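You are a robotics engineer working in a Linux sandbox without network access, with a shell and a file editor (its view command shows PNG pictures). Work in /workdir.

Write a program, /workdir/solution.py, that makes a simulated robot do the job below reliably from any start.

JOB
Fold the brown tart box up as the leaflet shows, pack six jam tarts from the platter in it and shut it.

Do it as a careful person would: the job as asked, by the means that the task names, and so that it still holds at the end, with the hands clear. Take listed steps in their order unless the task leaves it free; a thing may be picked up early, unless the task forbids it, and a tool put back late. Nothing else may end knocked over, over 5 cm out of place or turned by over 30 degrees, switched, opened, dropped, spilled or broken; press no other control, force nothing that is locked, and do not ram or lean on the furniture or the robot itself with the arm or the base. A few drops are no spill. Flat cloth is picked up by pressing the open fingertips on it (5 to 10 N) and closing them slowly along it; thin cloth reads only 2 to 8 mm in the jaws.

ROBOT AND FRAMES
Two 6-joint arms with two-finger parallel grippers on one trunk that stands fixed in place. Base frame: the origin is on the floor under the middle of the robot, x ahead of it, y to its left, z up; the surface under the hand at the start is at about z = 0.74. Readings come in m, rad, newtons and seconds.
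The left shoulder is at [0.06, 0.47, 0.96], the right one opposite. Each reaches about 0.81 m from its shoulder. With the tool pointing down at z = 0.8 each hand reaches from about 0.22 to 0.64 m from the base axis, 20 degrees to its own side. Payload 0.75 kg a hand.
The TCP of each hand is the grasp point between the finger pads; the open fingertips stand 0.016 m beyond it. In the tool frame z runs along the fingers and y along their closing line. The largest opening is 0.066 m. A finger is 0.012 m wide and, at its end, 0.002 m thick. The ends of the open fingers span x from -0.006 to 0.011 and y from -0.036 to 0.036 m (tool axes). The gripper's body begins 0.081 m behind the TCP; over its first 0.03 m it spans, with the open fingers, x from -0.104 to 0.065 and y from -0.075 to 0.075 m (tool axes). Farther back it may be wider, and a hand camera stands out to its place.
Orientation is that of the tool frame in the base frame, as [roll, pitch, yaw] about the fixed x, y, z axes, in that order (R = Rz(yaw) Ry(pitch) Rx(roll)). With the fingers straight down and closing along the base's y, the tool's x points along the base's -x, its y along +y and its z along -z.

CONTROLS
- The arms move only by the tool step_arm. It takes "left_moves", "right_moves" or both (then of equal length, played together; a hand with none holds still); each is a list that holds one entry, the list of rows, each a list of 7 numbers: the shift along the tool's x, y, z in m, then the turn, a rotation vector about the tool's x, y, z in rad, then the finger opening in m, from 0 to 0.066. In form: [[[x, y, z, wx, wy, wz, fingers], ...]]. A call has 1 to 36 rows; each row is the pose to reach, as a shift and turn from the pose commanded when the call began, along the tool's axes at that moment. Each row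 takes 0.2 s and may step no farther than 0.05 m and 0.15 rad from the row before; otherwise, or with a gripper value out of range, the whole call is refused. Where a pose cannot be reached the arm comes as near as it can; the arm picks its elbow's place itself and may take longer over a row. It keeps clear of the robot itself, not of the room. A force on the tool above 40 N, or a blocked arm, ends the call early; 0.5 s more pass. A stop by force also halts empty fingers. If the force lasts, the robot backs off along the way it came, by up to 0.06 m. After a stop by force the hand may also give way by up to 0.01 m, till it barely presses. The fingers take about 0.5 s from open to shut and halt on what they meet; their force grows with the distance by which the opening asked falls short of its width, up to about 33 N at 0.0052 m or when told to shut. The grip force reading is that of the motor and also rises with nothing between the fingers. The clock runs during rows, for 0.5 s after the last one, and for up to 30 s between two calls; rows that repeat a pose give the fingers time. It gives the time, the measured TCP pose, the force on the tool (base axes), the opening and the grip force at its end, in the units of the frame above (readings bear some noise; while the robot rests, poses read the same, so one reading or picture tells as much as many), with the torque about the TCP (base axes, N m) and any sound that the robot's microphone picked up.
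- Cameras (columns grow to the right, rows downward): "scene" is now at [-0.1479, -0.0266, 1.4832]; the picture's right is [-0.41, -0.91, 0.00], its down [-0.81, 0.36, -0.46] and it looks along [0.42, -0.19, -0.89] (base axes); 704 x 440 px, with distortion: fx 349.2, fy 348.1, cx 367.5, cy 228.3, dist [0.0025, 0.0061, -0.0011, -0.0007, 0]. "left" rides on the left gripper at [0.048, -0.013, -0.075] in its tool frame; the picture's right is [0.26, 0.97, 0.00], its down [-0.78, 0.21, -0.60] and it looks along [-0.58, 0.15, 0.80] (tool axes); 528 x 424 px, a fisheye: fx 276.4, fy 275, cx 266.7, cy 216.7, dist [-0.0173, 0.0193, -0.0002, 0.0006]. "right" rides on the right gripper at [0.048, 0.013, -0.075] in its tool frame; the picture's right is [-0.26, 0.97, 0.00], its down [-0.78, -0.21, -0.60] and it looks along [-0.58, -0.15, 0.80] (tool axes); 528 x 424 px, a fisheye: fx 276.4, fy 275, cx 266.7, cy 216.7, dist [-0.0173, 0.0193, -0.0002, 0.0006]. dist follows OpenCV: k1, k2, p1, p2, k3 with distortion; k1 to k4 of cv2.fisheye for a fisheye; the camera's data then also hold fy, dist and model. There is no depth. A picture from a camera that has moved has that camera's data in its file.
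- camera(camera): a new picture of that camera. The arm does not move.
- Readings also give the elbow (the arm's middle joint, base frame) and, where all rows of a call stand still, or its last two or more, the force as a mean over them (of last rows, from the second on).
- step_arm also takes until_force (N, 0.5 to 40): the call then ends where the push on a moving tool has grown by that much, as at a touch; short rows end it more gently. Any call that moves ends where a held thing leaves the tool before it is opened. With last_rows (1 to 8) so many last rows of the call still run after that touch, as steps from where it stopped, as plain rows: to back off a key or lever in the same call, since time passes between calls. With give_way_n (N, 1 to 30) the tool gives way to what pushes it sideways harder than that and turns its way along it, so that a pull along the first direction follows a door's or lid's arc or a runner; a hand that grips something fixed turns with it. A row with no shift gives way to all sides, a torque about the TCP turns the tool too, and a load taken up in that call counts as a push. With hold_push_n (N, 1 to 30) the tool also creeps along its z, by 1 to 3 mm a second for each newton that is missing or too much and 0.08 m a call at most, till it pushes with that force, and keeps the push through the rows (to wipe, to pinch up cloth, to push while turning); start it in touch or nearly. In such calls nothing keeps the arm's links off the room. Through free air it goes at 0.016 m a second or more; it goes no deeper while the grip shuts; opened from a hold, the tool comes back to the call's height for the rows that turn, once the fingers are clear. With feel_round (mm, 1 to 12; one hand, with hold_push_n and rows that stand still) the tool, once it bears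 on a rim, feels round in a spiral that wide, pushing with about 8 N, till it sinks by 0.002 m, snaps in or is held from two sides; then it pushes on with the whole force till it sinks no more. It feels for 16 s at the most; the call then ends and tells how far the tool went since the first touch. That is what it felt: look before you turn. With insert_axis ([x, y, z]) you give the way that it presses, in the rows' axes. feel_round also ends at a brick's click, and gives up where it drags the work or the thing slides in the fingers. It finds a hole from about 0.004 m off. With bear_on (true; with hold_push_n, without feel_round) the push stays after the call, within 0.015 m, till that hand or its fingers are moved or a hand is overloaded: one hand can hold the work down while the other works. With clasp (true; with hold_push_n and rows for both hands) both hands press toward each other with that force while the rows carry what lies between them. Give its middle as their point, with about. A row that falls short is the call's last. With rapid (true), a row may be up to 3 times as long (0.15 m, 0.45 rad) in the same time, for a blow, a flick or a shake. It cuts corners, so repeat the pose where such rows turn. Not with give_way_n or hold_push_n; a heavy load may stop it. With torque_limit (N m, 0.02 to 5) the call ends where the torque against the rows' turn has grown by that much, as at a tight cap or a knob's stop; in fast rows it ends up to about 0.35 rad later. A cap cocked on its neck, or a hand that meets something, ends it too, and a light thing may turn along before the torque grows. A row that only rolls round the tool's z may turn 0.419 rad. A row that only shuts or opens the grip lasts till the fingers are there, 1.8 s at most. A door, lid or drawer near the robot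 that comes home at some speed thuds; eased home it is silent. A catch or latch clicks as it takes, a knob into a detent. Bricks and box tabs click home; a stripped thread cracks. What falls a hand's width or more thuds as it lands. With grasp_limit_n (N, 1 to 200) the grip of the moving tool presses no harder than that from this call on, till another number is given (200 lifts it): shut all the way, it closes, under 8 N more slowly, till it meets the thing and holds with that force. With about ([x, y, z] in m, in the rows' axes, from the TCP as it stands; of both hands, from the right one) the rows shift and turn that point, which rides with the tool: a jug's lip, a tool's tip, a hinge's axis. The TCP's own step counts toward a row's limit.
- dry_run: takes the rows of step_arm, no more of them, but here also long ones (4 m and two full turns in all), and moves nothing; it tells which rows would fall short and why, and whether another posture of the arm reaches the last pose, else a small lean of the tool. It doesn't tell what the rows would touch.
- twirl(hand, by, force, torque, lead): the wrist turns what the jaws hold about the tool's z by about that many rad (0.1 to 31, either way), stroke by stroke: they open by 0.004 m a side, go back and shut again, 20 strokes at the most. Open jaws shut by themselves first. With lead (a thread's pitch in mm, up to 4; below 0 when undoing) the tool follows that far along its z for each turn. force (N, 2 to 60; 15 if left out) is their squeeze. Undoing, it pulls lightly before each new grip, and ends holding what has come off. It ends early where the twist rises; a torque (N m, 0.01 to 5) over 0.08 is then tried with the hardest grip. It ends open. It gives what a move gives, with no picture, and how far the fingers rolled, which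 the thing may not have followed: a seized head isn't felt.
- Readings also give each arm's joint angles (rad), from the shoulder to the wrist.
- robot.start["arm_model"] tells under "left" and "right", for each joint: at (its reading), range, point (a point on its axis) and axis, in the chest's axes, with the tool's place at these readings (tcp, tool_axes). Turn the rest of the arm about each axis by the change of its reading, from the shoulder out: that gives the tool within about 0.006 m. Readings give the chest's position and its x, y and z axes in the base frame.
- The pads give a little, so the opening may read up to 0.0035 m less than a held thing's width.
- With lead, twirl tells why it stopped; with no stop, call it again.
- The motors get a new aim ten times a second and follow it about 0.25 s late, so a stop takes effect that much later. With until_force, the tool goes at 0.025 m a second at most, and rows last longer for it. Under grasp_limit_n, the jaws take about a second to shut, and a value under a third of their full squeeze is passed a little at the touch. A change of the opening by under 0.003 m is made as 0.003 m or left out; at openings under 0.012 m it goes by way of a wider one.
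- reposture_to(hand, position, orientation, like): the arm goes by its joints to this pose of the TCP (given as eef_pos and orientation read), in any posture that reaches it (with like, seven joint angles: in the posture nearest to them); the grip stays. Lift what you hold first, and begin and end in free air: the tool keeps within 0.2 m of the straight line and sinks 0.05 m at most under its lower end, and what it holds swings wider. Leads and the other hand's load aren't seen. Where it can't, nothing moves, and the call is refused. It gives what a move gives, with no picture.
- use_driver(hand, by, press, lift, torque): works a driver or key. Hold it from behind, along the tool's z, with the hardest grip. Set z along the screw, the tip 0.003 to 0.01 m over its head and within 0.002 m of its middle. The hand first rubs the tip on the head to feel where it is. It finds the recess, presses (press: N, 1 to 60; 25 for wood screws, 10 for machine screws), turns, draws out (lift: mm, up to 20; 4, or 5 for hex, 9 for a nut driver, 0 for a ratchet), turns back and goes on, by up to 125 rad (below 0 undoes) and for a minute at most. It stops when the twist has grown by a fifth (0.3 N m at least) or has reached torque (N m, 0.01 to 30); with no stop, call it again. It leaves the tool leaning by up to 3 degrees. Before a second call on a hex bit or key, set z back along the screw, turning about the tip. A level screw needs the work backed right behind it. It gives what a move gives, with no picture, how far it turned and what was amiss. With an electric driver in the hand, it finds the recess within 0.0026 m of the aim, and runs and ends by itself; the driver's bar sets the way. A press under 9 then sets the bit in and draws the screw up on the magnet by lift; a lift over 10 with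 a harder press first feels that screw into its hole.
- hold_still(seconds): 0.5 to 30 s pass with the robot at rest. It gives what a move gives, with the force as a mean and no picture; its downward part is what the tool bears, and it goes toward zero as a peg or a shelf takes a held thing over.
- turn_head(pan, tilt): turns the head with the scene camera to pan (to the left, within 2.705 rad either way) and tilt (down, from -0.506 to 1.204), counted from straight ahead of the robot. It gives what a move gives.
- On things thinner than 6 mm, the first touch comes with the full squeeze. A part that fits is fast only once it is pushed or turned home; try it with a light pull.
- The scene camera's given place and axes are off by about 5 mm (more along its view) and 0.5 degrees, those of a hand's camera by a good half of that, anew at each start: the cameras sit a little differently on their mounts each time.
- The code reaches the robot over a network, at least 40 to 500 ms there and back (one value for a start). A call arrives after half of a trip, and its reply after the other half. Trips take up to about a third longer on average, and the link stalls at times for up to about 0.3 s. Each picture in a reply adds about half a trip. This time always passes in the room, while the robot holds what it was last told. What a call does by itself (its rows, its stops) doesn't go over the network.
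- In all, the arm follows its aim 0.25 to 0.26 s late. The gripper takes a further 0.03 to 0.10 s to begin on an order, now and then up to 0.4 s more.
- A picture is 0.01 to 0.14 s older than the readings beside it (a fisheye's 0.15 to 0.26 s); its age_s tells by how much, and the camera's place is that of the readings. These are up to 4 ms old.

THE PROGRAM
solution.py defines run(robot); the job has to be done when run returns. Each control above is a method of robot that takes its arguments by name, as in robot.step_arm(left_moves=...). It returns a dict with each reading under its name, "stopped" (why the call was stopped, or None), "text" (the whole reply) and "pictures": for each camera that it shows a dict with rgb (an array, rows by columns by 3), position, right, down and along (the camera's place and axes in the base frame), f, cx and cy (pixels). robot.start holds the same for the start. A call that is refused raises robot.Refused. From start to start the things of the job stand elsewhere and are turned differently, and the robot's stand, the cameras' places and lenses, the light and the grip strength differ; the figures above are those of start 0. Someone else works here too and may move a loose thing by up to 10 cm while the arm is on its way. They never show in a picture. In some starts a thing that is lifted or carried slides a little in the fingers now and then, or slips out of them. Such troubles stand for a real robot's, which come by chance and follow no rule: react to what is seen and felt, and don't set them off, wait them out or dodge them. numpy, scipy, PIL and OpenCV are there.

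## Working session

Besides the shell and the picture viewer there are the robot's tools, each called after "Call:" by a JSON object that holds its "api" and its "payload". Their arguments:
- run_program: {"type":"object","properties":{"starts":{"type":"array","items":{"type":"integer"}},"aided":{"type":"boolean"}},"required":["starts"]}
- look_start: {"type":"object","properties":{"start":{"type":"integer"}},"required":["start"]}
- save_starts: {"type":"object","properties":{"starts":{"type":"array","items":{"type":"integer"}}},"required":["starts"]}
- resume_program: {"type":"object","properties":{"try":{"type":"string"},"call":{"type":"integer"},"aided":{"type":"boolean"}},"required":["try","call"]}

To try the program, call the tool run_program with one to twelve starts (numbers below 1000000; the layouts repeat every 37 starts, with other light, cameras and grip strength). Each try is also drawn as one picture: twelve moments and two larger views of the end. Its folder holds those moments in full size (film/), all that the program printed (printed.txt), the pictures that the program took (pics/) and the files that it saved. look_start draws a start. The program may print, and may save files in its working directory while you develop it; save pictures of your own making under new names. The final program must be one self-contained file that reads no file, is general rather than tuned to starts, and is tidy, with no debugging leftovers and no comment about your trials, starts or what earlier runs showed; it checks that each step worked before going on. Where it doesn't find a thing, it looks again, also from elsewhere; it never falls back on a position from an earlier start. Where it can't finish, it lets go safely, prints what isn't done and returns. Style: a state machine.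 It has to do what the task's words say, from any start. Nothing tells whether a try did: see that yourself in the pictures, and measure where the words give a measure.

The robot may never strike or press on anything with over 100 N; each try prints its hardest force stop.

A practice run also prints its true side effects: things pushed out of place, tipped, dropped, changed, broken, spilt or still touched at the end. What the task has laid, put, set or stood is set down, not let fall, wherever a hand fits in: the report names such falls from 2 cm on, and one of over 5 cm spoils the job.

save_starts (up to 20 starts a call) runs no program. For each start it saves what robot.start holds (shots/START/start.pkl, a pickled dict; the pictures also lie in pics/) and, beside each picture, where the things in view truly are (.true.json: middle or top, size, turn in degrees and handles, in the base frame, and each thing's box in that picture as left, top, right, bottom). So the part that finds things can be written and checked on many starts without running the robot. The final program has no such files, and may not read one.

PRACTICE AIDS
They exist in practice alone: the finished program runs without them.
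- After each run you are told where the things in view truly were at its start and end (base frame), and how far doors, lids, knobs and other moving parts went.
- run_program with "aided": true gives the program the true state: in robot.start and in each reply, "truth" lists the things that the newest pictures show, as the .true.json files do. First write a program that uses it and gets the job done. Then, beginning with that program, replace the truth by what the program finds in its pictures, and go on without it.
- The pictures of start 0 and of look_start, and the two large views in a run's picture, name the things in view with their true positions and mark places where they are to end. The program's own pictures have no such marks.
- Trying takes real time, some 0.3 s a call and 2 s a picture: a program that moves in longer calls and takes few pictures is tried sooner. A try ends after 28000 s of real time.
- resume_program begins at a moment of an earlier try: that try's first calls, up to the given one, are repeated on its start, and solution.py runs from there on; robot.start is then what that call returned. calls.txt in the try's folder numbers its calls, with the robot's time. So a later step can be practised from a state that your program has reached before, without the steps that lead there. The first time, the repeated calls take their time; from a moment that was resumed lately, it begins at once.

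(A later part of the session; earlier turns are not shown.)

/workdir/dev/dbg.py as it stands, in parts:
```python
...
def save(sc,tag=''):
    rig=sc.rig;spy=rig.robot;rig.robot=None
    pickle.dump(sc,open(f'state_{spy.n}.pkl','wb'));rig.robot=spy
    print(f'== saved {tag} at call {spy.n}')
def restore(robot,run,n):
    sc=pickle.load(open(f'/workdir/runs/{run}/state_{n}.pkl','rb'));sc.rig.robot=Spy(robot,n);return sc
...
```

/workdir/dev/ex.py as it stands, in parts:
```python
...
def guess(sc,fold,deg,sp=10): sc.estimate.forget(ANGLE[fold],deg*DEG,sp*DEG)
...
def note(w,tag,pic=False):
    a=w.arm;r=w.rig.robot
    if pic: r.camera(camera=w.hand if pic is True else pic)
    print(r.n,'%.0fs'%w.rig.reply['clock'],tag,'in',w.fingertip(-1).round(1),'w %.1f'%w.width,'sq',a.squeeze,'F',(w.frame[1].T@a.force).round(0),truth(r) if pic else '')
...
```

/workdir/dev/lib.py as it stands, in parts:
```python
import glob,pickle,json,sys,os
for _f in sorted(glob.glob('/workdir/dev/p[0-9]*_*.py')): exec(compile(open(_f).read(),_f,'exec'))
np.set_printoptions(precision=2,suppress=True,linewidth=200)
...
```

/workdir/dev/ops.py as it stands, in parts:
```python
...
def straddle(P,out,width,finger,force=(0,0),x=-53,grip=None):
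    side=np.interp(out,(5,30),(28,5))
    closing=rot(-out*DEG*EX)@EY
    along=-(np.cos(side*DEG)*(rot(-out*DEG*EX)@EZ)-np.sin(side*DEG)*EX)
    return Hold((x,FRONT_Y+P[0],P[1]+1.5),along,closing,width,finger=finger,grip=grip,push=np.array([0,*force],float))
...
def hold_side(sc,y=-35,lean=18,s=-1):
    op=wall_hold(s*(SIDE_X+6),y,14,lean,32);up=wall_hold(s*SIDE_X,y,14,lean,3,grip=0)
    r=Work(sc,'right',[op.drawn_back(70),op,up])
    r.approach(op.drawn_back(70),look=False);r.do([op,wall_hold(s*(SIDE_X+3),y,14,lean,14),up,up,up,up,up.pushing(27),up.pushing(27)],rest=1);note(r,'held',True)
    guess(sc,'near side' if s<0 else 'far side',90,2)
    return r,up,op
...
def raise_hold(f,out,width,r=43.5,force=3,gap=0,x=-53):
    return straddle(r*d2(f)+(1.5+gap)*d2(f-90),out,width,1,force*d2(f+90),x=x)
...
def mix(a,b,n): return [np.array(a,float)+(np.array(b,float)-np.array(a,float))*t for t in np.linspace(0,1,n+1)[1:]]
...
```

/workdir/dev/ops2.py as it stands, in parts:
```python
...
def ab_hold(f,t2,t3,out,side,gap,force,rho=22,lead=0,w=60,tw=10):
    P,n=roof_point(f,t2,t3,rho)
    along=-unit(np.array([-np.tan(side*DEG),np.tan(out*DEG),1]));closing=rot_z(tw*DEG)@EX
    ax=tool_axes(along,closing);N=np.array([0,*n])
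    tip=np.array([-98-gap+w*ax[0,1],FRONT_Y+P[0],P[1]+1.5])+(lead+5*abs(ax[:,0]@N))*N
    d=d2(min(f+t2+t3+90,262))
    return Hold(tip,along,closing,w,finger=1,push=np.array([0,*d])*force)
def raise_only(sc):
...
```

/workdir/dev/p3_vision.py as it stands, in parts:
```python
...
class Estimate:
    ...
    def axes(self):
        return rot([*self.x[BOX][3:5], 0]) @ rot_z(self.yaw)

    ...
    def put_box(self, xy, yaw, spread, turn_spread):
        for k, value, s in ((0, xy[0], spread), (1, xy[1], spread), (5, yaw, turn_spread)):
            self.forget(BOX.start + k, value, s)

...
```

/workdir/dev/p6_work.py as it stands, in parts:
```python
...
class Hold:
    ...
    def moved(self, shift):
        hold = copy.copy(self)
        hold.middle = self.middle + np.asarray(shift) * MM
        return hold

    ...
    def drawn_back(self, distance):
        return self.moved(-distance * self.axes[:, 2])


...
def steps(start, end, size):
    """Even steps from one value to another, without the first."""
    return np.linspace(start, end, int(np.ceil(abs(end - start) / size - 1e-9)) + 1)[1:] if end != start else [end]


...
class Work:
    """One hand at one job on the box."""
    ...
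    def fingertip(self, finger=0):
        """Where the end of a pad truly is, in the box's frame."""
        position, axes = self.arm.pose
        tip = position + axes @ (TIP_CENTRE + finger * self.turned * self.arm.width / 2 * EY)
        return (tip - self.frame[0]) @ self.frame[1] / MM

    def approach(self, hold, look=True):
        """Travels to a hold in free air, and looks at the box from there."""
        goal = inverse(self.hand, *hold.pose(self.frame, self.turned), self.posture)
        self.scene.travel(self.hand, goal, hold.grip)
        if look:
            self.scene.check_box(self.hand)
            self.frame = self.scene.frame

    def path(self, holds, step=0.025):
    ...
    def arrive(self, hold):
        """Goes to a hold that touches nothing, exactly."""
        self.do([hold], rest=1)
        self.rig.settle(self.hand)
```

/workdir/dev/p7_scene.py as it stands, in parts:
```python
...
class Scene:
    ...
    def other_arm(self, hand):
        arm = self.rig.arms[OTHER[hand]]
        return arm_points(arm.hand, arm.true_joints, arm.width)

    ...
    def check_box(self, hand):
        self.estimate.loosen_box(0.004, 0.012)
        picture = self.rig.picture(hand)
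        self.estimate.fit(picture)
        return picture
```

```bash
cd /workdir; cat dev/ops2.py dev/feas.py
```

```text
from ops import *
WALL_Y=(FRONT_Y+FRONT_Y-6.8)/2
def front_hold(x,z,width,side=0,**o):
    return Hold((x,WALL_Y,z),rot(side*DEG*EY)@-EZ,EY,width,**o)
def tip_up(sc,most=85):
    op=front_hold(0,22,34);shut=front_hold(0,22,9.8,grip=0)
    def at(a): return shut.swung((0,BACK_Y,1.5),a*DEG*EX).moved(min(2,a/5)*EZ)
    w=Work(sc,'right',[op.drawn_back(70),op,at(most/2),at(most)])
    w.approach(op.drawn_back(70));w.do([op]+[shut]*4,rest=1);note(w,'grip',True)
    w.do([at(a) for a in steps(0,most/2,5)],rest=1);note(w,'half','scene')
    w.do([at(a) for a in steps(most/2,most,5)],rest=1);note(w,'most','scene')
    w.do([at(a) for a in steps(most,0,6)],rest=1);note(w,'down','scene')
    w.do([op]*3+[op.drawn_back(70)],rest=2)
    guess(sc,'back',40,10);guess(sc,'lid',0,5);sc.estimate.loosen_box(.008,.03);sc.check_box('scene')
def on_panel(name,angles,point,along,closing,width,**o):
    r,t=panel_poses(HALF_CARD*EZ,np.eye(3),{k:v*DEG for k,v in angles.items()})[name]
    return Hold(t/MM+r@point,r@along,r@closing,width,**o)
def wing_hold(s,back,lid,angle,lean,width,out=0,r=27,depth=12,**o):
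    name=('far' if s>0 else 'near')+' wing'
    along=np.array([-s*np.sin(lean*DEG),np.cos(lean*DEG),0])
    return on_panel(name,{'back':back,'lid':lid,name:angle},np.array([s*(WING_X+r),-322+depth,0])-out*along,along,EZ,width,**o)
def sweep2(sc,sx,sy,pin,path,back,rest):
    n=('far' if sx>0 else 'near')+(' front ear' if sy>0 else ' back ear')
    def H(s,**o): return corner_hold(sx,sy,*s,pin=pin,**o)
    w=Work(sc,'right',[H(path[0],z=80)]+[H(s) for s in path[::2]+path[-1:]])
    w.approach(H(path[0],z=80,push=0));w.arrive(H(path[0],z=8,push=0));note(w,'in',True)
    w.do([H(path[0],z=4,push=0),H(path[0])]+[H(s) for s in path],rest=2);note(w,'end',True)
    w.do([H(s) for s in back]+[H(back[-1],push=PIN/2),H(back[-1],z=6,push=0),H(back[-1],z=80,push=0)],rest=1)
    guess(sc,n,rest,8);sc.estimate.loosen_box(.005,.02);sc.check_box('right')
def tip2(sc,s,most,y=50,lean=10):
    shut=side_hold(sc,s,y,lean,3,grip=0);op=side_hold(sc,s,y,lean,24)
    def at(a): return shut.swung((0,BACK_Y,1.5),a*DEG*EX).moved(min(2,a/5)*EZ)
    w=Work(sc,'right',[op.drawn_back(70),op,at(most/2),at(most)])
    w.approach(op.drawn_back(70));w.do([op]+[shut]*4,rest=1);note(w,'grip',True)
    w.do([at(a) for a in steps(0,most/2,5)],rest=1);note(w,'half','scene')
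    w.do([at(a) for a in steps(most/2,most,5)],rest=1);note(w,'most','scene')
    w.do([at(a) for a in steps(most,0,6)],rest=1);note(w,'down','scene')
    w.do([op]*3+[op.drawn_back(70)],rest=2)
    guess(sc,'back',38,10);guess(sc,'lid',0,6);sc.estimate.loosen_box(.008,.03);sc.check_box('scene')
def pitch2(sc,s,end,most,push=16,lean=-15,y=76,r=17):
    y=end*y;piv=(0,FRONT_Y if end>0 else BACK_Y,1.5)
    shut=side_hold(sc,s,y,end*lean,3,r,grip=0);op=side_hold(sc,s,y,end*lean,24,r)
    def at(a): return shut.swung(piv,-end*a*DEG*EX).pushing(push*min(1,a/15))
    w=Work(sc,'right',[op.drawn_back(70),op,at(most/2),at(most)])
    w.approach(op.drawn_back(70));w.do([op]+[shut]*4,rest=1);note(w,'grip',True)
    w.do([at(a) for a in steps(0,most/3,5)],rest=1);note(w,'third',True)
    w.do([at(a) for a in steps(most/3,most*2/3,5)],rest=1);note(w,'2/3',True)
    w.do([at(a) for a in steps(most*2/3,most,5)],rest=1);note(w,'most',True)
    w.do([at(a) for a in steps(most,0,6)],rest=1);note(w,'down',True)
    w.do([op]*3+[op.drawn_back(70)],rest=2)
    guess(sc,'front' if end>0 else 'back',25 if end>0 else 42,10);sc.estimate.loosen_box(.008,.03);sc.check_box('right')
def pitch3(sc,s,most,y=0,lean=8,r=17):
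    shut=side_hold(sc,s,y,lean,3,r,grip=0);op=side_hold(sc,s,y,lean,24,r)
    def at(a): return shut.swung((0,BACK_Y,1.5),a*DEG*EX).moved(np.interp(a,(0,15,65,80),(0,3,3,0))*EZ).pushing(np.interp(a,(68,82),(0,22)))
    w=Work(sc,'right',[op.drawn_back(70),op,at(most/2),at(most)])
    w.approach(op.drawn_back(70));w.do([op]+[shut]*4,rest=1);note(w,'grip',True)
    w.do([at(a) for a in steps(0,most/3,5)],rest=1);note(w,'third','scene')
    w.do([at(a) for a in steps(most/3,most*2/3,5)],rest=1);note(w,'2/3','scene')
    w.do([at(a) for a in steps(most*2/3,most,5)],rest=1);note(w,'most','scene')
    w.do([at(a) for a in steps(most,0,6)],rest=1);note(w,'down','scene')
    w.do([op]*3+[op.drawn_back(70)],rest=2)
    guess(sc,'back',42,10);guess(sc,'lid',0,6);sc.estimate.loosen_box(.008,.03);sc.check_box('right')
def ear_hold(sc,s,end,lean,width,side=None,r=30,height=18,**o):
    n='far' if s>0 else 'near';ear=n+(' front ear' if end>0 else ' back ear');e=sc.estimate
    A={n+' side':e.angle(n+' side')/DEG if side is None else side,ear:e.angle(ear)/DEG}
    return on_panel(ear,A,np.array([s*(SIDE_X+height),end*(EAR_Y+r),0]),np.array([-s*np.cos(lean*DEG),-end*np.sin(lean*DEG),0]),EZ,width,**o)
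def pitch4(sc,s,most,lean):
    op=ear_hold(sc,s,1,lean,24);shut0=ear_hold(sc,s,1,lean,3,grip=0);shut=ear_hold(sc,s,1,lean,3,side=80,grip=0)
    def at(a): return shut.swung((0,BACK_Y,1.5),a*DEG*EX).moved(np.interp(a,(0,15,65,80),(0,2,2,0))*EZ).pushing(np.interp(a,(68,82),(0,16)))
    w=Work(sc,'right',[op.drawn_back(70),op,at(most/2),at(most)])
    w.approach(op.drawn_back(70));w.do([op]+[shut0]*4,rest=1);note(w,'grip',True)
    w.do([at(a) for a in steps(0,most/3,5)],rest=1);note(w,'third','scene')
    w.do([at(a) for a in steps(most/3,most*2/3,5)],rest=1);note(w,'2/3','scene')
    w.do([at(a) for a in steps(most*2/3,most,5)],rest=1);note(w,'most','scene')
    w.do([at(a) for a in steps(most,0,6)],rest=1);note(w,'down','scene')
    w.do([op]*3+[op.drawn_back(70)],rest=2)
    guess(sc,'back',42,10);guess(sc,'lid',0,6);sc.estimate.loosen_box(.008,.03);sc.check_box('right')
def press_hold(z,push=0,x=-40,u=14,out=28,side=15):
    along=-unit(np.array([-np.tan(side*DEG),np.tan(out*DEG),1]))
    return Hold((x,FRONT_Y+u,z),along,EX,30,push=push)
def twist_wing(sc,s,lean,most,up,lid=None):
    e=sc.estimate;n=('far' if s>0 else 'near')+' wing'
    b,l,a0=[e.angle(k)/DEG for k in ('back','lid',n)];lid=l if lid is None else lid
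    def G(b,l,a,**o): return wing_hold(s,b,l,a,lean,3,grip=0,**o)
    op=wing_hold(s,b,l,a0,lean,28)
    w=Work(sc,'right',[op.drawn_back(50),op]+[G(up,lid,a) for a in np.linspace(a0,most,6)])
    w.approach(op.drawn_back(50))
    b,l,a0=[e.angle(k)/DEG for k in ('back','lid',n)];op=wing_hold(s,b,l,a0,lean,28)
    w.arrive(op);note(w,'open',True)
    w.do([G(b,l,a0)]*4,rest=1);note(w,'grip',True)
    w.do([G(b+(up-b)*t,l+(lid-l)*t,a0) for t in np.linspace(0,1,9)[1:]],rest=1);note(w,'up',True)
    last=a0
    for m in (90,130,140,most):
        w.do([G(up,lid,a) for a in steps(last,m,6)],rest=1);note(w,str(m),True);last=m
    w.do([G(up,lid,a) for a in steps(most,80,7)],rest=1);note(w,'80',True)
    w.do([G(up+(b-up)*t,lid+(l-lid)*t,80) for t in np.linspace(0,1,9)[1:]])
    op=wing_hold(s,b,l,80,lean,28)
    w.do([op]*3+[op.drawn_back(50)],rest=2)
    guess(sc,n,80,6);guess(sc,'back',b,6);guess(sc,'lid',l,6);sc.check_box('right')
def now(sc): return {k:sc.estimate.angle(k)/DEG for k in FOLDS}
def between(A,B,size=6):
    n=max(1,int(np.ceil(sum(abs(B[k]-A[k]) for k in B)/size)))
    return [{**A,**{k:A[k]+(B[k]-A[k])*i/n for k in B}} for i in range(1,n+1)]
def vee_hold(sc,s,side,angle,extra=0,r=34,d=34,height=26):
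    n='far' if s>0 else 'near'
    P=panel_poses(HALF_CARD*EZ,np.eye(3),{n+' side':side*DEG,n+' back ear':angle*DEG})
    def at(name,y): return P[name][1]/MM+P[name][0]@[s*(SIDE_X+height),y,-1.5]
    a,b=at(n+' side',-EAR_Y+d),at(n+' back ear',-EAR_Y-r)
    up=P[n+' side'][0]@[s,0,0];apex=at(n+' side',-EAR_Y);c=unit(b-a)
    across=cross(up,c);across*=np.sign(across@(apex-a))
    return Hold((a+b)/2+10*across,-up,c,min(66,np.linalg.norm(b-a)+extra))
def squeeze_ear(sc,s,most=163):
    n='far' if s>0 else 'near';e=sc.estimate
    def H(a,x=0): return vee_hold(sc,s,min(85,now(sc)[n+' side']+11),a,x)
    a0=now(sc)[n+' back ear']
    w=Work(sc,'right',[H(a0,12).drawn_back(55),H(a0,12),H(120),H(most)])
    w.approach(H(a0,12).drawn_back(55));a0=now(sc)[n+' back ear'];w.arrive(H(a0,12));note(w,'in',True)
    w.do([H(a,-2) for a in steps(a0,115,5)],rest=1);note(w,'115',True)
    w.do([H(a,np.interp(a,(140,most),(-2,0))) for a in steps(115,most,5)],rest=2);note(w,'most',True)
    w.do([H(a) for a in steps(most,85,8)]+[H(85,14),H(85,14).drawn_back(55)],rest=1)
    guess(sc,n+' back ear',88,5);guess(sc,n+' side',now(sc)[n+' side'],3);e.loosen_box(.005,.02);sc.check_box('right')
def fold_held(sc,panel,point,along,keys,show=True):
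    def G(A,width=3,grip=0): return on_panel(panel,A,np.array(point,float),np.array(along,float),EZ,width,grip=grip)
    def plan(A):
        out=[]
        for k in keys: out.append(between(A,k));A=out[-1][-1]
        return out
    A=now(sc);op=G(A,28,28)
    w=Work(sc,'right',[op.drawn_back(50),op]+[G(B) for leg in plan(A) for B in leg[::-4][::-1]])
    w.approach(op.drawn_back(50));A=now(sc);op=G(A,28,28)
    w.arrive(op);note(w,'open',True)
    w.do([G(A)]*4,rest=1);note(w,'grip',True)
    for leg,k in zip(plan(A),keys):
        w.do([G(B) for B in leg],rest=1);note(w,str(k),True)
    B=leg[-1];op=G(B,28,28)
    w.do([op]*3+[op.drawn_back(50)],rest=2)
    for k in set().union(*keys): guess(sc,k,B[k],7)
    sc.estimate.loosen_box(.004,.015);sc.check_box('right')
def twist(sc,s,lean=10,most=130,up=45):
    n=('far' if s>0 else 'near')+' wing';b=now(sc)['back']
    fold_held(sc,n,(s*(WING_X+26),-310,0),(-s*np.sin(lean*DEG),np.cos(lean*DEG),0),[{'back':up},{n:70},{n:most},{n:70},{'back':b}])
def press_over2(sc,seam,length,angle,most,rho=25,inset=40):
    P=np.array([-inset,3.])
    def at(a,push=PIN,z=3.5,extra=0):
        tip=rho*d2(a)+1.5*d2(a-90)+[0,1.5]-P
        lean=np.degrees(np.arctan2(tip[1],tip[0]));lean=min(lean,np.interp(a,(70,120),(4,36)))
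        E=length*d2(a)+1.5*d2(a-90)+[0,1.5]-P
        wd=E@d2(lean) if a<90+lean else tip@d2(lean)
        return seam.hold(-inset,z,lean,min(66,wd+extra),push=push)
    w=Work(sc,'right',[at(angle,0,75,9),at(angle,extra=9),at(120),at(most)])
    w.approach(at(angle,0,75,9));w.arrive(at(angle,0,8,9));note(w,'in',True)
    w.do([at(angle,0,4,9)]+[at(angle,extra=9)]*2+[at(a) for a in steps(angle,125,5)],rest=1);note(w,'125',True)
    w.do([at(a) for a in steps(125,most,4)],rest=2);note(w,'most',True)
    w.do([at(a) for a in steps(most,85,7)]+[at(85,PIN/2,extra=9),at(85,0,6,9),at(85,0,75,9)],rest=1)
def lean_pin(x,y,z,az,lean,push=0,width=30):
    d=np.array([-np.sin(az*DEG),np.cos(az*DEG),0])
    return Hold((x,y,z),-(np.cos(lean*DEG)*EZ+np.sin(lean*DEG)*d),cross(d,EZ),width,push=push)
def left_pin(sc,x=-30,y=70,az=15,lean=30,z=3.5):
    H=lambda zz,p=0: lean_pin(x,y,zz,az,lean,p)
    L=Work(sc,'left',[H(z).drawn_back(80),H(z)],(-1,))
    L.approach(H(z).drawn_back(80),look=False);L.do([H(z+12),H(z+2)]+[H(z,PIN)]*3,rest=1);note(L,'pin')
    return L,H
def left_unpin(L,H,z=3.5): L.do([H(z,PIN/2),H(z+5),H(z).drawn_back(90)],rest=1)
def tip_pin(x,y,z,az,lean,push=0,width=8):
    d=np.array([-np.sin(az*DEG),np.cos(az*DEG),0])
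    return Hold((x,y,z),-(np.cos(lean*DEG)*EZ+np.sin(lean*DEG)*d),d,width,finger=1,push=push)
def left_pin(sc,x=0,y=80,az=5,lean=24,z=3.5,ways=(1,-1)):
    H=lambda zz,p=0: tip_pin(x,y,zz,az,lean,p)
    L=Work(sc,'left',[H(z).drawn_back(80),H(z)],ways)
    L.approach(H(z).drawn_back(80),look=False);L.do([H(z+12),H(z+2)]+[H(z,PIN)]*3,rest=1);note(L,'pin')
    return L,H
def vee(s,a,extra=0): return vee_hold(None,s,88,a,extra)
def squeeze_ear(sc,s,most=165):
    n='far' if s>0 else 'near';e=sc.estimate
    def entry():
        A=now(sc);return vee(s,A[n+' back ear'],6).moved((s*(43.5*np.cos(A[n+' side']*DEG)+7),-8,0)),A[n+' back ear']
    first,a0=entry()
    w=Work(sc,'right',[first.drawn_back(55),first,vee(s,a0),vee(s,120),vee(s,most)])
    w.approach(first.drawn_back(55));first,a0=entry();w.arrive(first);note(w,'in',True)
    w.do([first.moved((-s*10,0,0))]+[vee(s,a,-2) for a in steps(a0,115,5)],rest=1);note(w,'115',True)
    w.do([vee(s,a,np.interp(a,(140,most),(-2,0))) for a in steps(115,most,5)],rest=2);note(w,'most',True)
    w.do([vee(s,a) for a in steps(most,85,8)]+[first,first.drawn_back(55)],rest=1)
    guess(sc,n+' back ear',88,5);guess(sc,n+' side',now(sc)[n+' side'],4);sc.check_box('right')
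def left_pin(sc,x=10,y=93,az=28,lean=28,z=3.5,ways=(1,-1)):
    H=lambda zz,p=0: lean_pin(x,y,zz,az,lean,p,10)
    L=Work(sc,'left',[H(z).drawn_back(80),H(z)],ways)
    L.approach(H(z).drawn_back(80),look=False);L.do([H(z).drawn_back(14),H(z+2)]+[H(z,PIN)]*3,rest=1);note(L,'pin')
    return L,H
def crease_top(sc,x=-10,out=10,most=50,inset=10):
    seam=Seam(x,FRONT_Y,EY)
    def H(f,lean,w,gap=0,push=0,grip=None):
        p=(43-inset)*d2(f)+(2+gap)*d2(f+90)
        return seam.hold(p[0],p[1]+1.5,lean,w,push=push,grip=grip)
    def first(gap):
        f=now(sc)['front'];rel=(f+out)*DEG
        return H(f,-out,min(66,(48.1+inset)*np.cos(rel)+3*np.sin(rel)+9),gap)
    w=Work(sc,'right',[first(0).drawn_back(55),first(0),H(0,0,13),H(0,most,4)])
    w.approach(first(0).drawn_back(55));f=now(sc)['front'];w.arrive(first(1));note(w,'start',True)
    w0=first(0).width/MM
    w.do([H(f,-out,a) for a in steps(w0,28,6)],rest=1);note(w,'bent',True)
    w.do([H(f*(1-t),-out*(1-t),28-13*t) for t in np.linspace(0,1,6)[1:]]+[H(0,0,15,push=PIN)]*2,rest=1);note(w,'pinned',True)
    w.do([H(0,a,np.interp(a,(0,most),(15,5)),push=PIN) for a in steps(0,most,5)],rest=1);note(w,'most',True)
    w.do([H(0,a,np.interp(a,(0,most),(30,5)),push=PIN) for a in steps(most,0,7)]+[H(0,0,34,push=PIN/2),H(0,0,40,4),H(0,0,40,90)],rest=1)
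    guess(sc,'front',15,5);guess(sc,'top',70,15);guess(sc,'inner',5,12);sc.estimate.loosen_box(.006,.02);sc.check_box('right')
def left_pin(sc,x=10,y=130,z=3.5,ways=(1,-1),least=15,reach=.56):
    f=sc.frame;v=(shoulder('left')-f[0])@f[1]-np.array([x,y,0])*MM
    az=np.degrees(np.arctan2(-v[0],v[1]));lean=max(least,np.degrees(np.arcsin((np.hypot(*v[:2])-reach)/.216)))
    H=lambda zz,p=0: lean_pin(x,y,zz,az,lean,p,10)
    print('pin az %.0f lean %.0f'%(az,lean))
    L=Work(sc,'left',[H(z).drawn_back(80),H(z)],ways)
    L.approach(H(z).drawn_back(80),look=False);L.do([H(z).drawn_back(14),H(z+2)]+[H(z,PIN)]*3,rest=1);note(L,'pin')
    return L,H
def things3(sc):
    sc.things={'platter':Block([.529,.113,.745],rot_z(-3*DEG),(.085,.135,.005))}
    for i,c in enumerate([(.574,.112),(.579,.198),(.566,.021),(.492,.207),(.487,.114),(.483,.03)]): sc.things[i]=Block([*c,.7605],np.eye(3),(.025,.025,.0105))
def crease_top(sc,x=-10,out=12,most=48,inset=14):
    seam=Seam(x,FRONT_Y,EY)
    def H(f,lean,w,gap=0,push=0,grip=None):
        p=(43-inset)*d2(f)+(2+gap)*d2(f+90)
        return seam.hold(p[0],p[1]+1.5,lean,w,push=push,grip=grip)
    def span():
        rel=(now(sc)['front']+out)*DEG
        return (48.1+inset)*np.cos(rel)+3*np.sin(rel)
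    def first(gap): return H(now(sc)['front'],-out,min(66,span()+9),gap)
    w=Work(sc,'right',[first(0).drawn_back(55),first(0),H(0,0,13),H(0,most,4)])
    w.approach(first(0).drawn_back(55));f=now(sc)['front'];w.arrive(first(1));note(w,'start %.1f'%span(),True)
    s=span()
    w.do([H(f,-out,s-1)]*2+[H(f*(1-t),-out*(1-t),s-1-6*t,push=10*t) for t in np.linspace(0,1,7)[1:]]+[H(0,0,s-7,push=PIN)]*2,7,rest=1);note(w,'pinned',True)
    held=w.width
    w.do([H(0,a,held-a*.1,push=PIN,grip=held-10) for a in steps(0,20,4)],6,rest=1);note(w,'rolled',True);held=w.width
    w.do([H(0,20*(1-t),held+(17-held)*t,push=PIN) for t in np.linspace(0,1,9)[1:]],rest=1);note(w,'closed',True)
    w.do([H(0,a,np.interp(a,(0,most),(17,8)),push=PIN) for a in steps(0,most,5)],rest=1);note(w,'most',True)
    w.do([H(0,a,np.interp(a,(0,most),(34,8)),push=PIN) for a in steps(most,0,7)]+[H(0,0,38,push=PIN/2),H(0,0,44,4),H(0,0,44,90)],rest=1)
    guess(sc,'front',10,5);guess(sc,'top',65,15);guess(sc,'inner',5,12);sc.estimate.loosen_box(.006,.02);sc.check_box('right')
def front_raise(sc):
    f=now(sc)['front']
    R=[raise_hold(a,np.interp(a,(50,90),(42,38)),40,r=np.interp(a,(50,90),(43.5,39))) for a in steps(max(f,14),88,7)]
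    first=raise_hold(14,42,40,force=0).moved((0,24,10))
    K=[(8,38,40,40,2,1),(18,20,40,44,0,8),(7,12,30,36,0,7),(1.5,11,28,24,0,5),(1.5,11,4,9.8,0,5)]
    plan=[first.moved(50*EZ),first]+R[::3]+[C(k) for k in K]
    held=hold_side(sc)
    w=Work(sc,'left',plan)
    w.approach(first.moved(50*EZ));w.arrive(first);note(w,'start',True)
    w.do([raise_hold(14,42,40,force=0).moved((0,12,1))]+R[:4],10,rest=1);note(w,'42',True)
    w.do(R[4:],10,rest=1);note(w,'raised',True);save(sc)
    return held,w
def front_raise(sc):
    def RH(a): return raise_hold(a,np.interp(a,(20,70),(44,51)),57,r=np.interp(a,(10,50,90),(40,40,39)))
    R=[RH(a) for a in steps(8,88,7)]
    low=lambda u,z,push=0: straddle((u,z-1.5),44,57,1,(0,-push))
    first=low(68,12)
    K=[(8,38,40,40,2,1),(18,20,40,44,0,8),(7,12,30,36,0,7),(1.5,11,28,24,0,5),(1.5,11,4,9.8,0,5)]
    plan=[first.moved(50*EZ),first]+R[::3]+[C(k) for k in K]
    held=hold_side(sc)
    w=Work(sc,'left',plan)
    w.approach(first.moved(50*EZ));w.arrive(low(62,6));note(w,'start',True)
    w.do([low(56,2.5,3),low(48,2.5,3),low(40,2.5,3),low(40,2.5,3)],10,rest=1);note(w,'under %s'%w.fingertip(1).round(1),True)
    w.do(R[:4],10,rest=1);note(w,'36',True)
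    w.do(R[4:],10,rest=1);note(w,'raised',True);save(sc)
    return held,w
def front_raise(sc):
    def RH(a): return raise_hold(a,np.interp(a,(20,80),(44,58)),57,r=41,force=np.interp(a,(20,88),(3,5)))
    f=now(sc)['front']
    R=[RH(a) for a in steps(8,88,7)]
    low=lambda u,z,push=0: straddle((u,z-1.5),44,57,1,(0,-push))
    first=low(68,14)
    K=[(8,38,58,40,2,1),(18,20,40,44,0,8),(7,12,30,36,0,7),(1.5,11,28,24,0,5),(1.5,11,4,9.8,0,5)]
    plan=[first.moved(50*EZ),first]+R[::3]+[C(k) for k in K]
    held=hold_side(sc)
    w=Work(sc,'left',plan)
    w.approach(first.moved(50*EZ));w.arrive(low(64,7));note(w,'start %s'%w.fingertip(1).round(1),True)
    w.do([low(56,4),low(48,4),low(40,4),low(40,4)],10,rest=1);note(w,'under %s'%w.fingertip(1).round(1),True)
    w.do(R[:4],10,rest=1);note(w,'36',True)
    w.do(R[4:],10,rest=1);note(w,'raised %s'%w.fingertip(1).round(1),True);save(sc)
    return held,w
def roof_point(f,t2,t3,rho):
    tot=f+t2+t3;return 43*d2(f)+6.8*d2(f+t2)+rho*d2(tot)+1.5*d2(tot-90),d2(tot-90)
def ab_hold(f,t2,t3,out,side,gap,force,rho=22,lead=0,w=60,tw=10):
    P,n=roof_point(f,t2,t3,rho)
    along=-unit(np.array([-np.tan(side*DEG),np.tan(out*DEG),1]));closing=rot_z(tw*DEG)@EX
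    ax=tool_axes(along,closing);N=np.array([0,*n])
    tip=np.array([-98-gap+w*ax[0,1],FRONT_Y+P[0],P[1]+1.5])+(lead+5*abs(ax[:,0]@N))*N
    d=d2(min(f+t2+t3+90,262))
    return Hold(tip,along,closing,w,finger=1,push=np.array([0,*d])*force)
def raise_only(sc):
    def RH(a): return raise_hold(a,44,4,r=41,force=np.interp(a,(20,88),(3,6)))
    R=[RH(a) for a in steps(8,94,7)]
    low=lambda u,z,push=0: straddle((u,z-1.5),44,4,1,(0,-push))
    first=low(68,14)
    w=Work(sc,'left',[first.moved(50*EZ),first]+R[::3])
    w.approach(first.moved(50*EZ));w.arrive(low(64,7));note(w,'start %s'%w.fingertip(1).round(1),True)
    w.do([low(56,4),low(48,4),low(40,4),low(40,4)]+R,10,rest=1);note(w,'raised %s'%w.fingertip(1).round(1),True)
    w.do([raise_hold(a,44,4,r=41,force=0) for a in steps(94,40,10)]+[low(60,40),low(70,90)],rest=1)
    guess(sc,'front',42,5)
from ops2 import *
class FakeE:
    def __init__(s,A): s.A=A
    def angle(s,k): return s.A.get(k,0)*DEG
class FakeS:
    def __init__(s,A): s.estimate=FakeE(A)
S=FakeS({'near side':73,'far side':75,'near front ear':66,'far front ear':66,'near back ear':89,'far back ear':89})
def pitch_holds(s,lean,most=62):
    shut=side_hold(S,s,76,lean,3);op=side_hold(S,s,76,lean,24)
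    at=lambda a: shut.swung((0,FRONT_Y,1.5),-a*DEG*EX)
    return [op.drawn_back(70),op,at(most/2),at(most)]
def back_holds(s,lean,most=92):
    op=ear_hold(S,s,1,lean,24);shut=ear_hold(S,s,1,lean,3,side=80)
    at=lambda a: shut.swung((0,BACK_Y,1.5),a*DEG*EX)
    return [op.drawn_back(70),op,at(most/2),at(most)]
def show(name,hand,options,yaws=(-20,0,20),xs=np.arange(.33,.52,.03),ys=np.arange(-.34,-.07,.03),blocks=[SHOULDER_PLATE]):
    print(name)
    for x in xs[::-1]:
        row=''
        for yaw in yaws:
            for y in ys[::-1]:
                f=table_frame((x,y),yaw*DEG);c='.'
                for i,H in enumerate(options):
                    if best_posture(hand,H,f,blocks): c=str(i);break
                row+=c
            row+='  '
        print('  %.2f'%x,row)
```

```bash
cd /workdir; cat > solution.py <<'EOF'
import sys;sys.path.insert(0,'/workdir/dev')
from ops2 import *
def run(robot):
    sc=restore(robot,'101_start3',251);r=sc.rig.robot;e=sc.estimate
    e.put_box((.402,-.198),-3*DEG,.006,.02);guess(sc,'top',1,1);guess(sc,'inner',57,2);guess(sc,'front',8,2);sc.check_box('right')
    held=hold_side(sc,s=1);guess(sc,'near side',73,2)
    raise_only(sc);save(sc)
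    K=[(42,1,57,22,15,20,0),(58,2,61,22,20,20,2),(72,3,66,22,25,20,3),(90,4,72,22,30,18,4),(90,5,76,22,30,0,4),(90,12,98,20,26,0,8),(90,25,110,18,22,0,8)]
    AB=lambda k,**o: ab_hold(*k,w=64,tw=0,**o)
    first=AB(K[0],lead=12)
    plan=[first.moved(40*EZ),first]+[AB(k) for k in K]
    why('left',plan,sc.frame,sc.obstacles,sc.other_arm('left'))
    w=Work(sc,'left',plan)
    w.approach(first.moved(40*EZ));w.arrive(first);note(w,'start',True)
    for a,b in zip(K,K[1:]):
        w.do([AB(k) for k in [a]+mix(a,b,4)],rest=1);note(w,'%s B %s want %s'%(b[:3],w.fingertip(1).round(1),(AB(b).middle/MM+32*AB(b).axes[:,1]).round(1)),True)
    note(w,'scene','scene');save(sc)
EOF
```

```text
(no output)
```

Call:
{"api": "resume_program", "payload": {"try": "101_start3", "call": 251, "aided": true}}

```text
start 3: the program ran to its end; ended at 463 s after 36 calls; force stops 0; side effects: tart box left side is still touched; picture: runs/102_start3/film.png
truly, at the start (base frame, m): brown tart box middle [0.439, -0.214, 0.742], turned 173.0 degrees; jam tart middle [0.573, 0.11, 0.761], turned 18.0 degrees; brown tart box inside top [0.438, -0.215, 0.743], turned 173.0 degrees; jam tart middle [0.577, 0.196, 0.761], turned 42.0 degrees; jam tart middle [0.566, 0.018, 0.761], turned 32.0 degrees; jam tart middle [0.491, 0.204, 0.761], turned 78.0 degrees; jam tart middle [0.486, 0.11, 0.761], turned 1.0 degrees; jam tart middle [0.483, 0.027, 0.761], turned 43.0 degrees; brown tart box front wall middle [0.454, -0.091, 0.742], turned to -0.1 degrees (shut 90.0, open 0.0); brown tart box right front ear middle [0.338, -0.074, 0.742], turned to 0.0 degrees (shut 90.0, open 0.0); brown tart box wall top middle [0.458, -0.067, 0.742], turned to -0.0 degrees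 (shut 90.0, open 0.0); brown tart box right side middle [0.321, -0.198, 0.742], turned to 0.0 degrees (shut 90.0, open 0.0); brown tart box inner wall middle [0.461, -0.042, 0.742], turned to -0.0 degrees (shut 90.0, open 0.0); brown tart box left front ear middle [0.572, -0.104, 0.742], turned to 0.0 degrees (shut 90.0, open 0.0); brown tart box left side middle [0.556, -0.229, 0.742], turned to 0.0 degrees (shut 90.0, open 0.0); platter middle [0.529, 0.111, 0.745], turned -3.0 degrees
truly, at the end (base frame, m): brown tart box middle [0.413, -0.208, 0.741], turned 176.0 degrees; jam tart middle [0.574, 0.114, 0.761], turned 17.0 degrees; brown tart box inside top [0.413, -0.21, 0.743], turned 176.0 degrees; jam tart middle [0.579, 0.2, 0.761], turned 41.0 degrees; jam tart middle [0.565, 0.023, 0.761], turned 31.0 degrees; jam tart middle [0.493, 0.209, 0.761], turned 77.0 degrees; jam tart middle [0.487, 0.116, 0.761], turned 1.0 degrees; jam tart middle [0.483, 0.033, 0.761], turned 43.0 degrees; brown tart box right front ear middle [0.342, -0.094, 0.769], turned to 67.0 degrees (shut 90.0, open 0.0); brown tart box left side middle [0.509, -0.215, 0.763], turned to 90.4 degrees (shut 90.0, open 0.0); brown tart box left back ear middle [0.477, -0.312, 0.763], turned to 88.2 degrees (shut 90.0, open 0.0); brown tart box right side middle [0.31, -0.201, 0.762], turned to 72.6 degrees (shut 90.0, open 0.0); brown tart box front wall middle [0.421, -0.085, 0.743], turned to 5.0 degrees (shut 90.0, open 0.0); brown tart box wall top middle [0.423, -0.06, 0.746], turned to 1.3 degrees (shut 90.0, open 0.0); brown tart box inner wall middle [0.424, -0.054, 0.767], turned to 76.3 degrees (shut 90.0, open 0.0); brown tart box back wall middle [0.404, -0.329, 0.751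], turned to 25.2 degrees (shut 90.0, open 0.0)
truly, parts that move: brown tart box front wall turns from 90 (shut) to 0 (open) degrees: -0.1 at the start, -0.1 to 26.4 on the way, 5 at the end; brown tart box right front ear turns from 90 (shut) to 0 (open) degrees: 0 at the start, 0 to 84.3 on the way, 67 at the end; brown tart box wall top turns from 90 (shut) to 0 (open) degrees: -0 at the start, -0.6 to 10.2 on the way, 1.3 at the end; brown tart box right side turns from 90 (shut) to 0 (open) degrees: 0 at the start, 0 to 73.3 on the way, 72.6 at the end; brown tart box inner wall turns from 90 (shut) to 0 (open) degrees: -0 at the start, -0 to 142.5 on the way, 76.3 at the end; brown tart box left front ear turns from 90 (shut) to 0 (open) degrees: 0 at the start, 0 to 67.6 on the way, 67.6 at the end; brown tart box left side turns from 90 (shut) to 0 (open) degrees: 0 at the start, 0 to 90.8 on the way, 90.4 at the end; brown tart box right back ear turns from 90 (shut) to 0 (open) degrees: 90 at the start, 90 to 90 on the way, 90 at the end
 0.64 -0.04  1.05  2.61] gaps [ 17.97  93.08 211.92 248.72 183.69 178.08 147.3  108.55] other 124
   look 268 0.38 [ 406.93 -202.76] -2.8 {'front': 42.0, 'top': 1.0, 'inner': 57.0, 'back': 30.1, 'lid': -6.6, 'far side': 90.0, 'far front ear': 67.1, 'far back ear': 87.5, 'near side': 73.0, 'near front ear': 65.7, 'near back ear': 90.0} | far side=90.4 far back ear=88.2 near front ear=67.0 back=25.2 inner=76.3 top=1.3 front=5.0 far front ear=67.6 box=[0.413, -0.208] -4.0 tilt 0
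274 449s start in [-118.4  146.2   44.7] w 63.5 sq 0.0 F [-2.  4.  0.] far side=90.4 far back ear=88.2 near front ear=67.0 inner=76.3 top=1.3 back=25.2 front=5.0 far front ear=67.6 box=[0.413, -0.208] -4.0 tilt 0
276 451s (58, 2, 61) B [-59.8 118.8  63.8] want [-57.4 120.4  65. ] in [-120.   111.5   45. ] w 63.5 sq 0.1 F [-2.  5.  1.] far side=90.4 near front ear=67.0 far back ear=88.2 inner=76.3 back=25.2 front=5.0 near side=72.6 top=1.3 box=[0.413, -0.208] -4.0 tilt 0
278 453s (72, 3, 66) B [-63.5 100.4  61.9] want [-59.3 101.5  65.1] in [-122.    91.5   38.9] w 63.5 sq 0.1 F [-2.  5.  1.] near front ear=67.0 far side=90.4 far back ear=88.2 near side=72.6 back=25.2 front=5.0 inner=76.3 top=1.3 box=[0.413, -0.208] -4.0 tilt 0
280 455s (90, 4, 72) B [-62.5  81.3  52.7] want [-59.6  80.4  58.7] in [-118.8   70.6   25.3] w 63.5 sq 0.0 F [-2.  6.  1.] far side=90.4 near front ear=67.0 far back ear=88.2 near side=72.6 back=25.2 front=5.0 inner=76.3 top=1.3 box=[0.413, -0.208] -4.0 tilt 0
282 458s (90, 5, 76) B [-44.1  82.1  50.9] want [-41.6  79.8  57.3] in [-100.3   71.3   23.3] w 63.5 sq 0.1 F [-3.  4.  1.] near front ear=67.0 far side=90.4 far back ear=88.2 near side=72.6 front=5.0 inner=76.3 top=1.3 back=25.2 box=[0.413, -0.208] -4.0 tilt 0
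284 460s (90, 12, 98) B [-45.2  81.2  35.6] want [-39.8  78.   48.1] in [-103.3   72.8   11.3] w 63.5 sq 0.1 F [-3.  6.  1.] near front ear=67.0 far side=90.4 far back ear=88.2 near side=72.6 front=5.0 inner=76.3 top=1.3 back=25.2 box=[0.413, -0.208] -4.0 tilt 0
286 462s (90, 25, 110) B [-42.2  83.5  27.6] want [-38.3  79.1  39.3] in [-101.7   77.2    6.5] w 63.5 sq 0.0 F [-4.  7.  1.] near front ear=67.0 far side=90.4 far back ear=88.2 near side=72.6 front=5.0 top=1.3 inner=76.3 back=25.2 box=[0.413, -0.208] -4.0 tilt 0
287 462s scene in [-101.7   77.2    6.5] w 63.5 sq 0.0 F [-4.  7.  1.] near front ear=67.0 far side=90.4 far back ear=88.2 near side=72.6 front=5.0 top=1.3 inner=76.3 back=25.2 box=[0.413, -0.208] -4.0 tilt 0
== saved  at call 287
```

```bash
cd /workdir; head -30 runs/102_start3/printed.txt | cut -c1-330; ls runs/102_start3/pics | tail -20
```

```text
   look 252 0.50 [ 406.93 -202.76] -2.8 {'front': 11.5, 'top': 1.0, 'inner': 57.0, 'back': 30.1, 'lid': -6.6, 'far side': 76.7, 'far front ear': 67.1, 'far back ear': 87.5, 'near side': 73.1, 'near front ear': 65.7, 'near back ear': 90.0} | near side=73.0 far side=71.4 near front ear=63.3 far front ear=66.7 near back ear=90.0 fr
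255 419s held in [100.2 -34.4  19.9] w 2.0 sq 33.2 F [ 3. -0. 17.] far side=89.9 far back ear=88.2 back=25.2 far front ear=66.1 near back ear=90.0 front=5.9 near side=72.8 box=[0.413, -0.208] -4.0 tilt 0
   look 257 0.26 [ 406.93 -202.76] -2.8 {'front': 11.5, 'top': 1.0, 'inner': 57.0, 'back': 30.1, 'lid': -6.6, 'far side': 90.0, 'far front ear': 67.1, 'far back ear': 87.5, 'near side': 73.0, 'near front ear': 65.7, 'near back ear': 90.0} | far side=89.9 far back ear=88.2 inner=56.5 near front ear=63.3 top=1.2 front=5.9 back=25.
263 430s start [-53.7 144.8  41.3] in [-53.9 139.   47.5] w 8.5 sq 15.8 F [-4. -7. 35.] far side=90.8 near front ear=63.3 far back ear=88.2 inner=100.4 top=-0.6 back=25.2 far front ear=66.3 box=[0.413, -0.208] -4.0 tilt 0
265 434s raised [-53.6 104.4  33. ] in [-53.6 101.4  35.8] w 4.0 sq 0.2 F [-3.  5.  4.] near front ear=84.3 far side=90.5 far back ear=88.2 inner=142.4 front=18.0 top=7.9 back=25.2 near side=72.7 box=[0.413, -0.208] -4.0 tilt 0
== saved  at call 266
left 1 reach 0.571 q4 0.56..0.82 margin [1.78 0.18 0.58 2.5  1.37 2.62] gaps [ 17.93  93.08 215.35 261.92 184.45 212.82 155.72 109.94] other 113
left 1 reach 0.571 q4 -0.82..-0.56 margin [ 1.78  0.18  0.58 -0.04  1.01 -0.19] gaps [ 17.93  93.08 215.35 261.92 184.45 212.82 155.72 109.94] other 113
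left -1 reach 0.564 q4 0.53..0.78 margin [ 1.79  0.21  0.64  2.48  1.41 -0.21] gaps [ 17.97  93.08 211.92 248.72 183.69 178.08 147.3  108.55] other 124
left -1 reach 0.564 q4 -0.78..-0.53 margin [ 1.79  0.21  0.64 -0.04  1.05  2.61] gaps [ 17.97  93.08 211.92 248.72 183.69 178.08 147.3  108.55] other 124
   look 268 0.38 [ 406.93 -202.76] -2.8 {'front': 42.0, 'top': 1.0, 'inner': 57.0, 'back': 30.1, 'lid': -6.6, 'far side': 90.0, 'far front ear': 67.1, 'far back ear': 87.5, 'near side': 73.0, 'near front ear': 65.7, 'near back ear': 90.0} | far side=90.4 far back ear=88.2 near front ear=67.0 back=25.2 inner=76.3 top=1.3 front=5.
274 449s start in [-118.4  146.2   44.7] w 63.5 sq 0.0 F [-2.  4.  0.] far side=90.4 far back ear=88.2 near front ear=67.0 inner=76.3 top=1.3 back=25.2 front=5.0 far front ear=67.6 box=[0.413, -0.208] -4.0 tilt 0
276 451s (58, 2, 61) B [-59.8 118.8  63.8] want [-57.4 120.4  65. ] in [-120.   111.5   45. ] w 63.5 sq 0.1 F [-2.  5.  1.] far side=90.4 near front ear=67.0 far back ear=88.2 inner=76.3 back=25.2 front=5.0 near side=72.6 top=1.3 box=[0.413, -0.208] -4.0 tilt 0
278 453s (72, 3, 66) B [-63.5 100.4  61.9] want [-59.3 101.5  65.1] in [-122.    91.5   38.9] w 63.5 sq 0.1 F [-2.  5.  1.] near front ear=67.0 far side=90.4 far back ear=88.2 near side=72.6 back=25.2 front=5.0 inner=76.3 top=1.3 box=[0.413, -0.208] -4.0 tilt 0
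280 455s (90, 4, 72) B [-62.5  81.3  52.7] want [-59.6  80.4  58.7] in [-118.8   70.6   25.3] w 63.5 sq 0.0 F [-2.  6.  1.] far side=90.4 near front ear=67.0 far back ear=88.2 near side=72.6 back=25.2 front=5.0 inner=76.3 top=1.3 box=[0.413, -0.208] -4.0 tilt 0
282 458s (90, 5, 76) B [-44.1  82.1  50.9] want [-41.6  79.8  57.3] in [-100.3   71.3   23.3] w 63.5 sq 0.1 F [-3.  4.  1.] near front ear=67.0 far side=90.4 far back ear=88.2 near side=72.6 front=5.0 inner=76.3 top=1.3 back=25.2 box=[0.413, -0.208] -4.0 tilt 0
284 460s (90, 12, 98) B [-45.2  81.2  35.6] want [-39.8  78.   48.1] in [-103.3   72.8   11.3] w 63.5 sq 0.1 F [-3.  6.  1.] near front ear=67.0 far side=90.4 far back ear=88.2 near side=72.6 front=5.0 inner=76.3 top=1.3 back=25.2 box=[0.413, -0.208] -4.0 tilt 0
286 462s (90, 25, 110) B [-42.2  83.5  27.6] want [-38.3  79.1  39.3] in [-101.7   77.2    6.5] w 63.5 sq 0.0 F [-4.  7.  1.] near front ear=67.0 far side=90.4 far back ear=88.2 near side=72.6 front=5.0 top=1.3 inner=76.3 back=25.2 box=[0.413, -0.208] -4.0 tilt 0
287 462s scene in [-101.7   77.2    6.5] w 63.5 sq 0.0 F [-4.  7.  1.] near front ear=67.0 far side=90.4 far back ear=88.2 near side=72.6 front=5.0 top=1.3 inner=76.3 back=25.2 box=[0.413, -0.208] -4.0 tilt 0
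== saved  at call 287
312_left.json
312_left.png
315_left.json
315_left.png
321_left.json
321_left.png
323_left.json
323_left.png
326_left.json
326_left.png
328_left.json
328_left.png
330_left.json
330_left.png
332_left.json
332_left.png
334_left.json
334_left.png
335_scene.json
335_scene.png
```

```bash
cd /workdir; cat >> dev/ops2.py <<'EOF'
def raise_only(sc):
    def RH(a): return raise_hold(a,44,4,r=41,force=np.interp(a,(20,88),(3,6)))
    R=[RH(a) for a in steps(8,94,7)]
    low=lambda u,z,push=0: straddle((u,z-1.5),44,4,1,(0,-push))
    first=low(80,14)
    w=Work(sc,'left',[first.drawn_back(50),first]+R[::3])
    w.approach(first.drawn_back(50));w.do([first]);w.arrive(low(70,7));note(w,'start %s'%w.fingertip(1).round(1),True)
    w.do([low(60,4),low(50,4),low(40,4),low(40,4)],10,rest=1);note(w,'under %s'%w.fingertip(1).round(1),True)
    w.do(R,10,rest=1);note(w,'raised %s'%w.fingertip(1).round(1),True)
    w.do([raise_hold(a,44,4,r=41,force=0) for a in steps(94,40,10)]+[low(60,30),low(90,70)],rest=1)
    guess(sc,'front',42,5)
EOF
sed -i 's/    why(.*//' solution.py; cat solution.py | head -8
```

```text
import sys;sys.path.insert(0,'/workdir/dev')
from ops2 import *
def run(robot):
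    sc=restore(robot,'101_start3',251);r=sc.rig.robot;e=sc.estimate
    e.put_box((.402,-.198),-3*DEG,.006,.02);guess(sc,'top',1,1);guess(sc,'inner',57,2);guess(sc,'front',8,2);sc.check_box('right')
    held=hold_side(sc,s=1);guess(sc,'near side',73,2)
    raise_only(sc);save(sc)
    K=[(42,1,57,22,15,20,0),(58,2,61,22,20,20,2),(72,3,66,22,25,20,3),(90,4,72,22,30,18,4),(90,5,76,22,30,0,4),(90,12,98,20,26,0,8),(90,25,110,18,22,0,8)]
```

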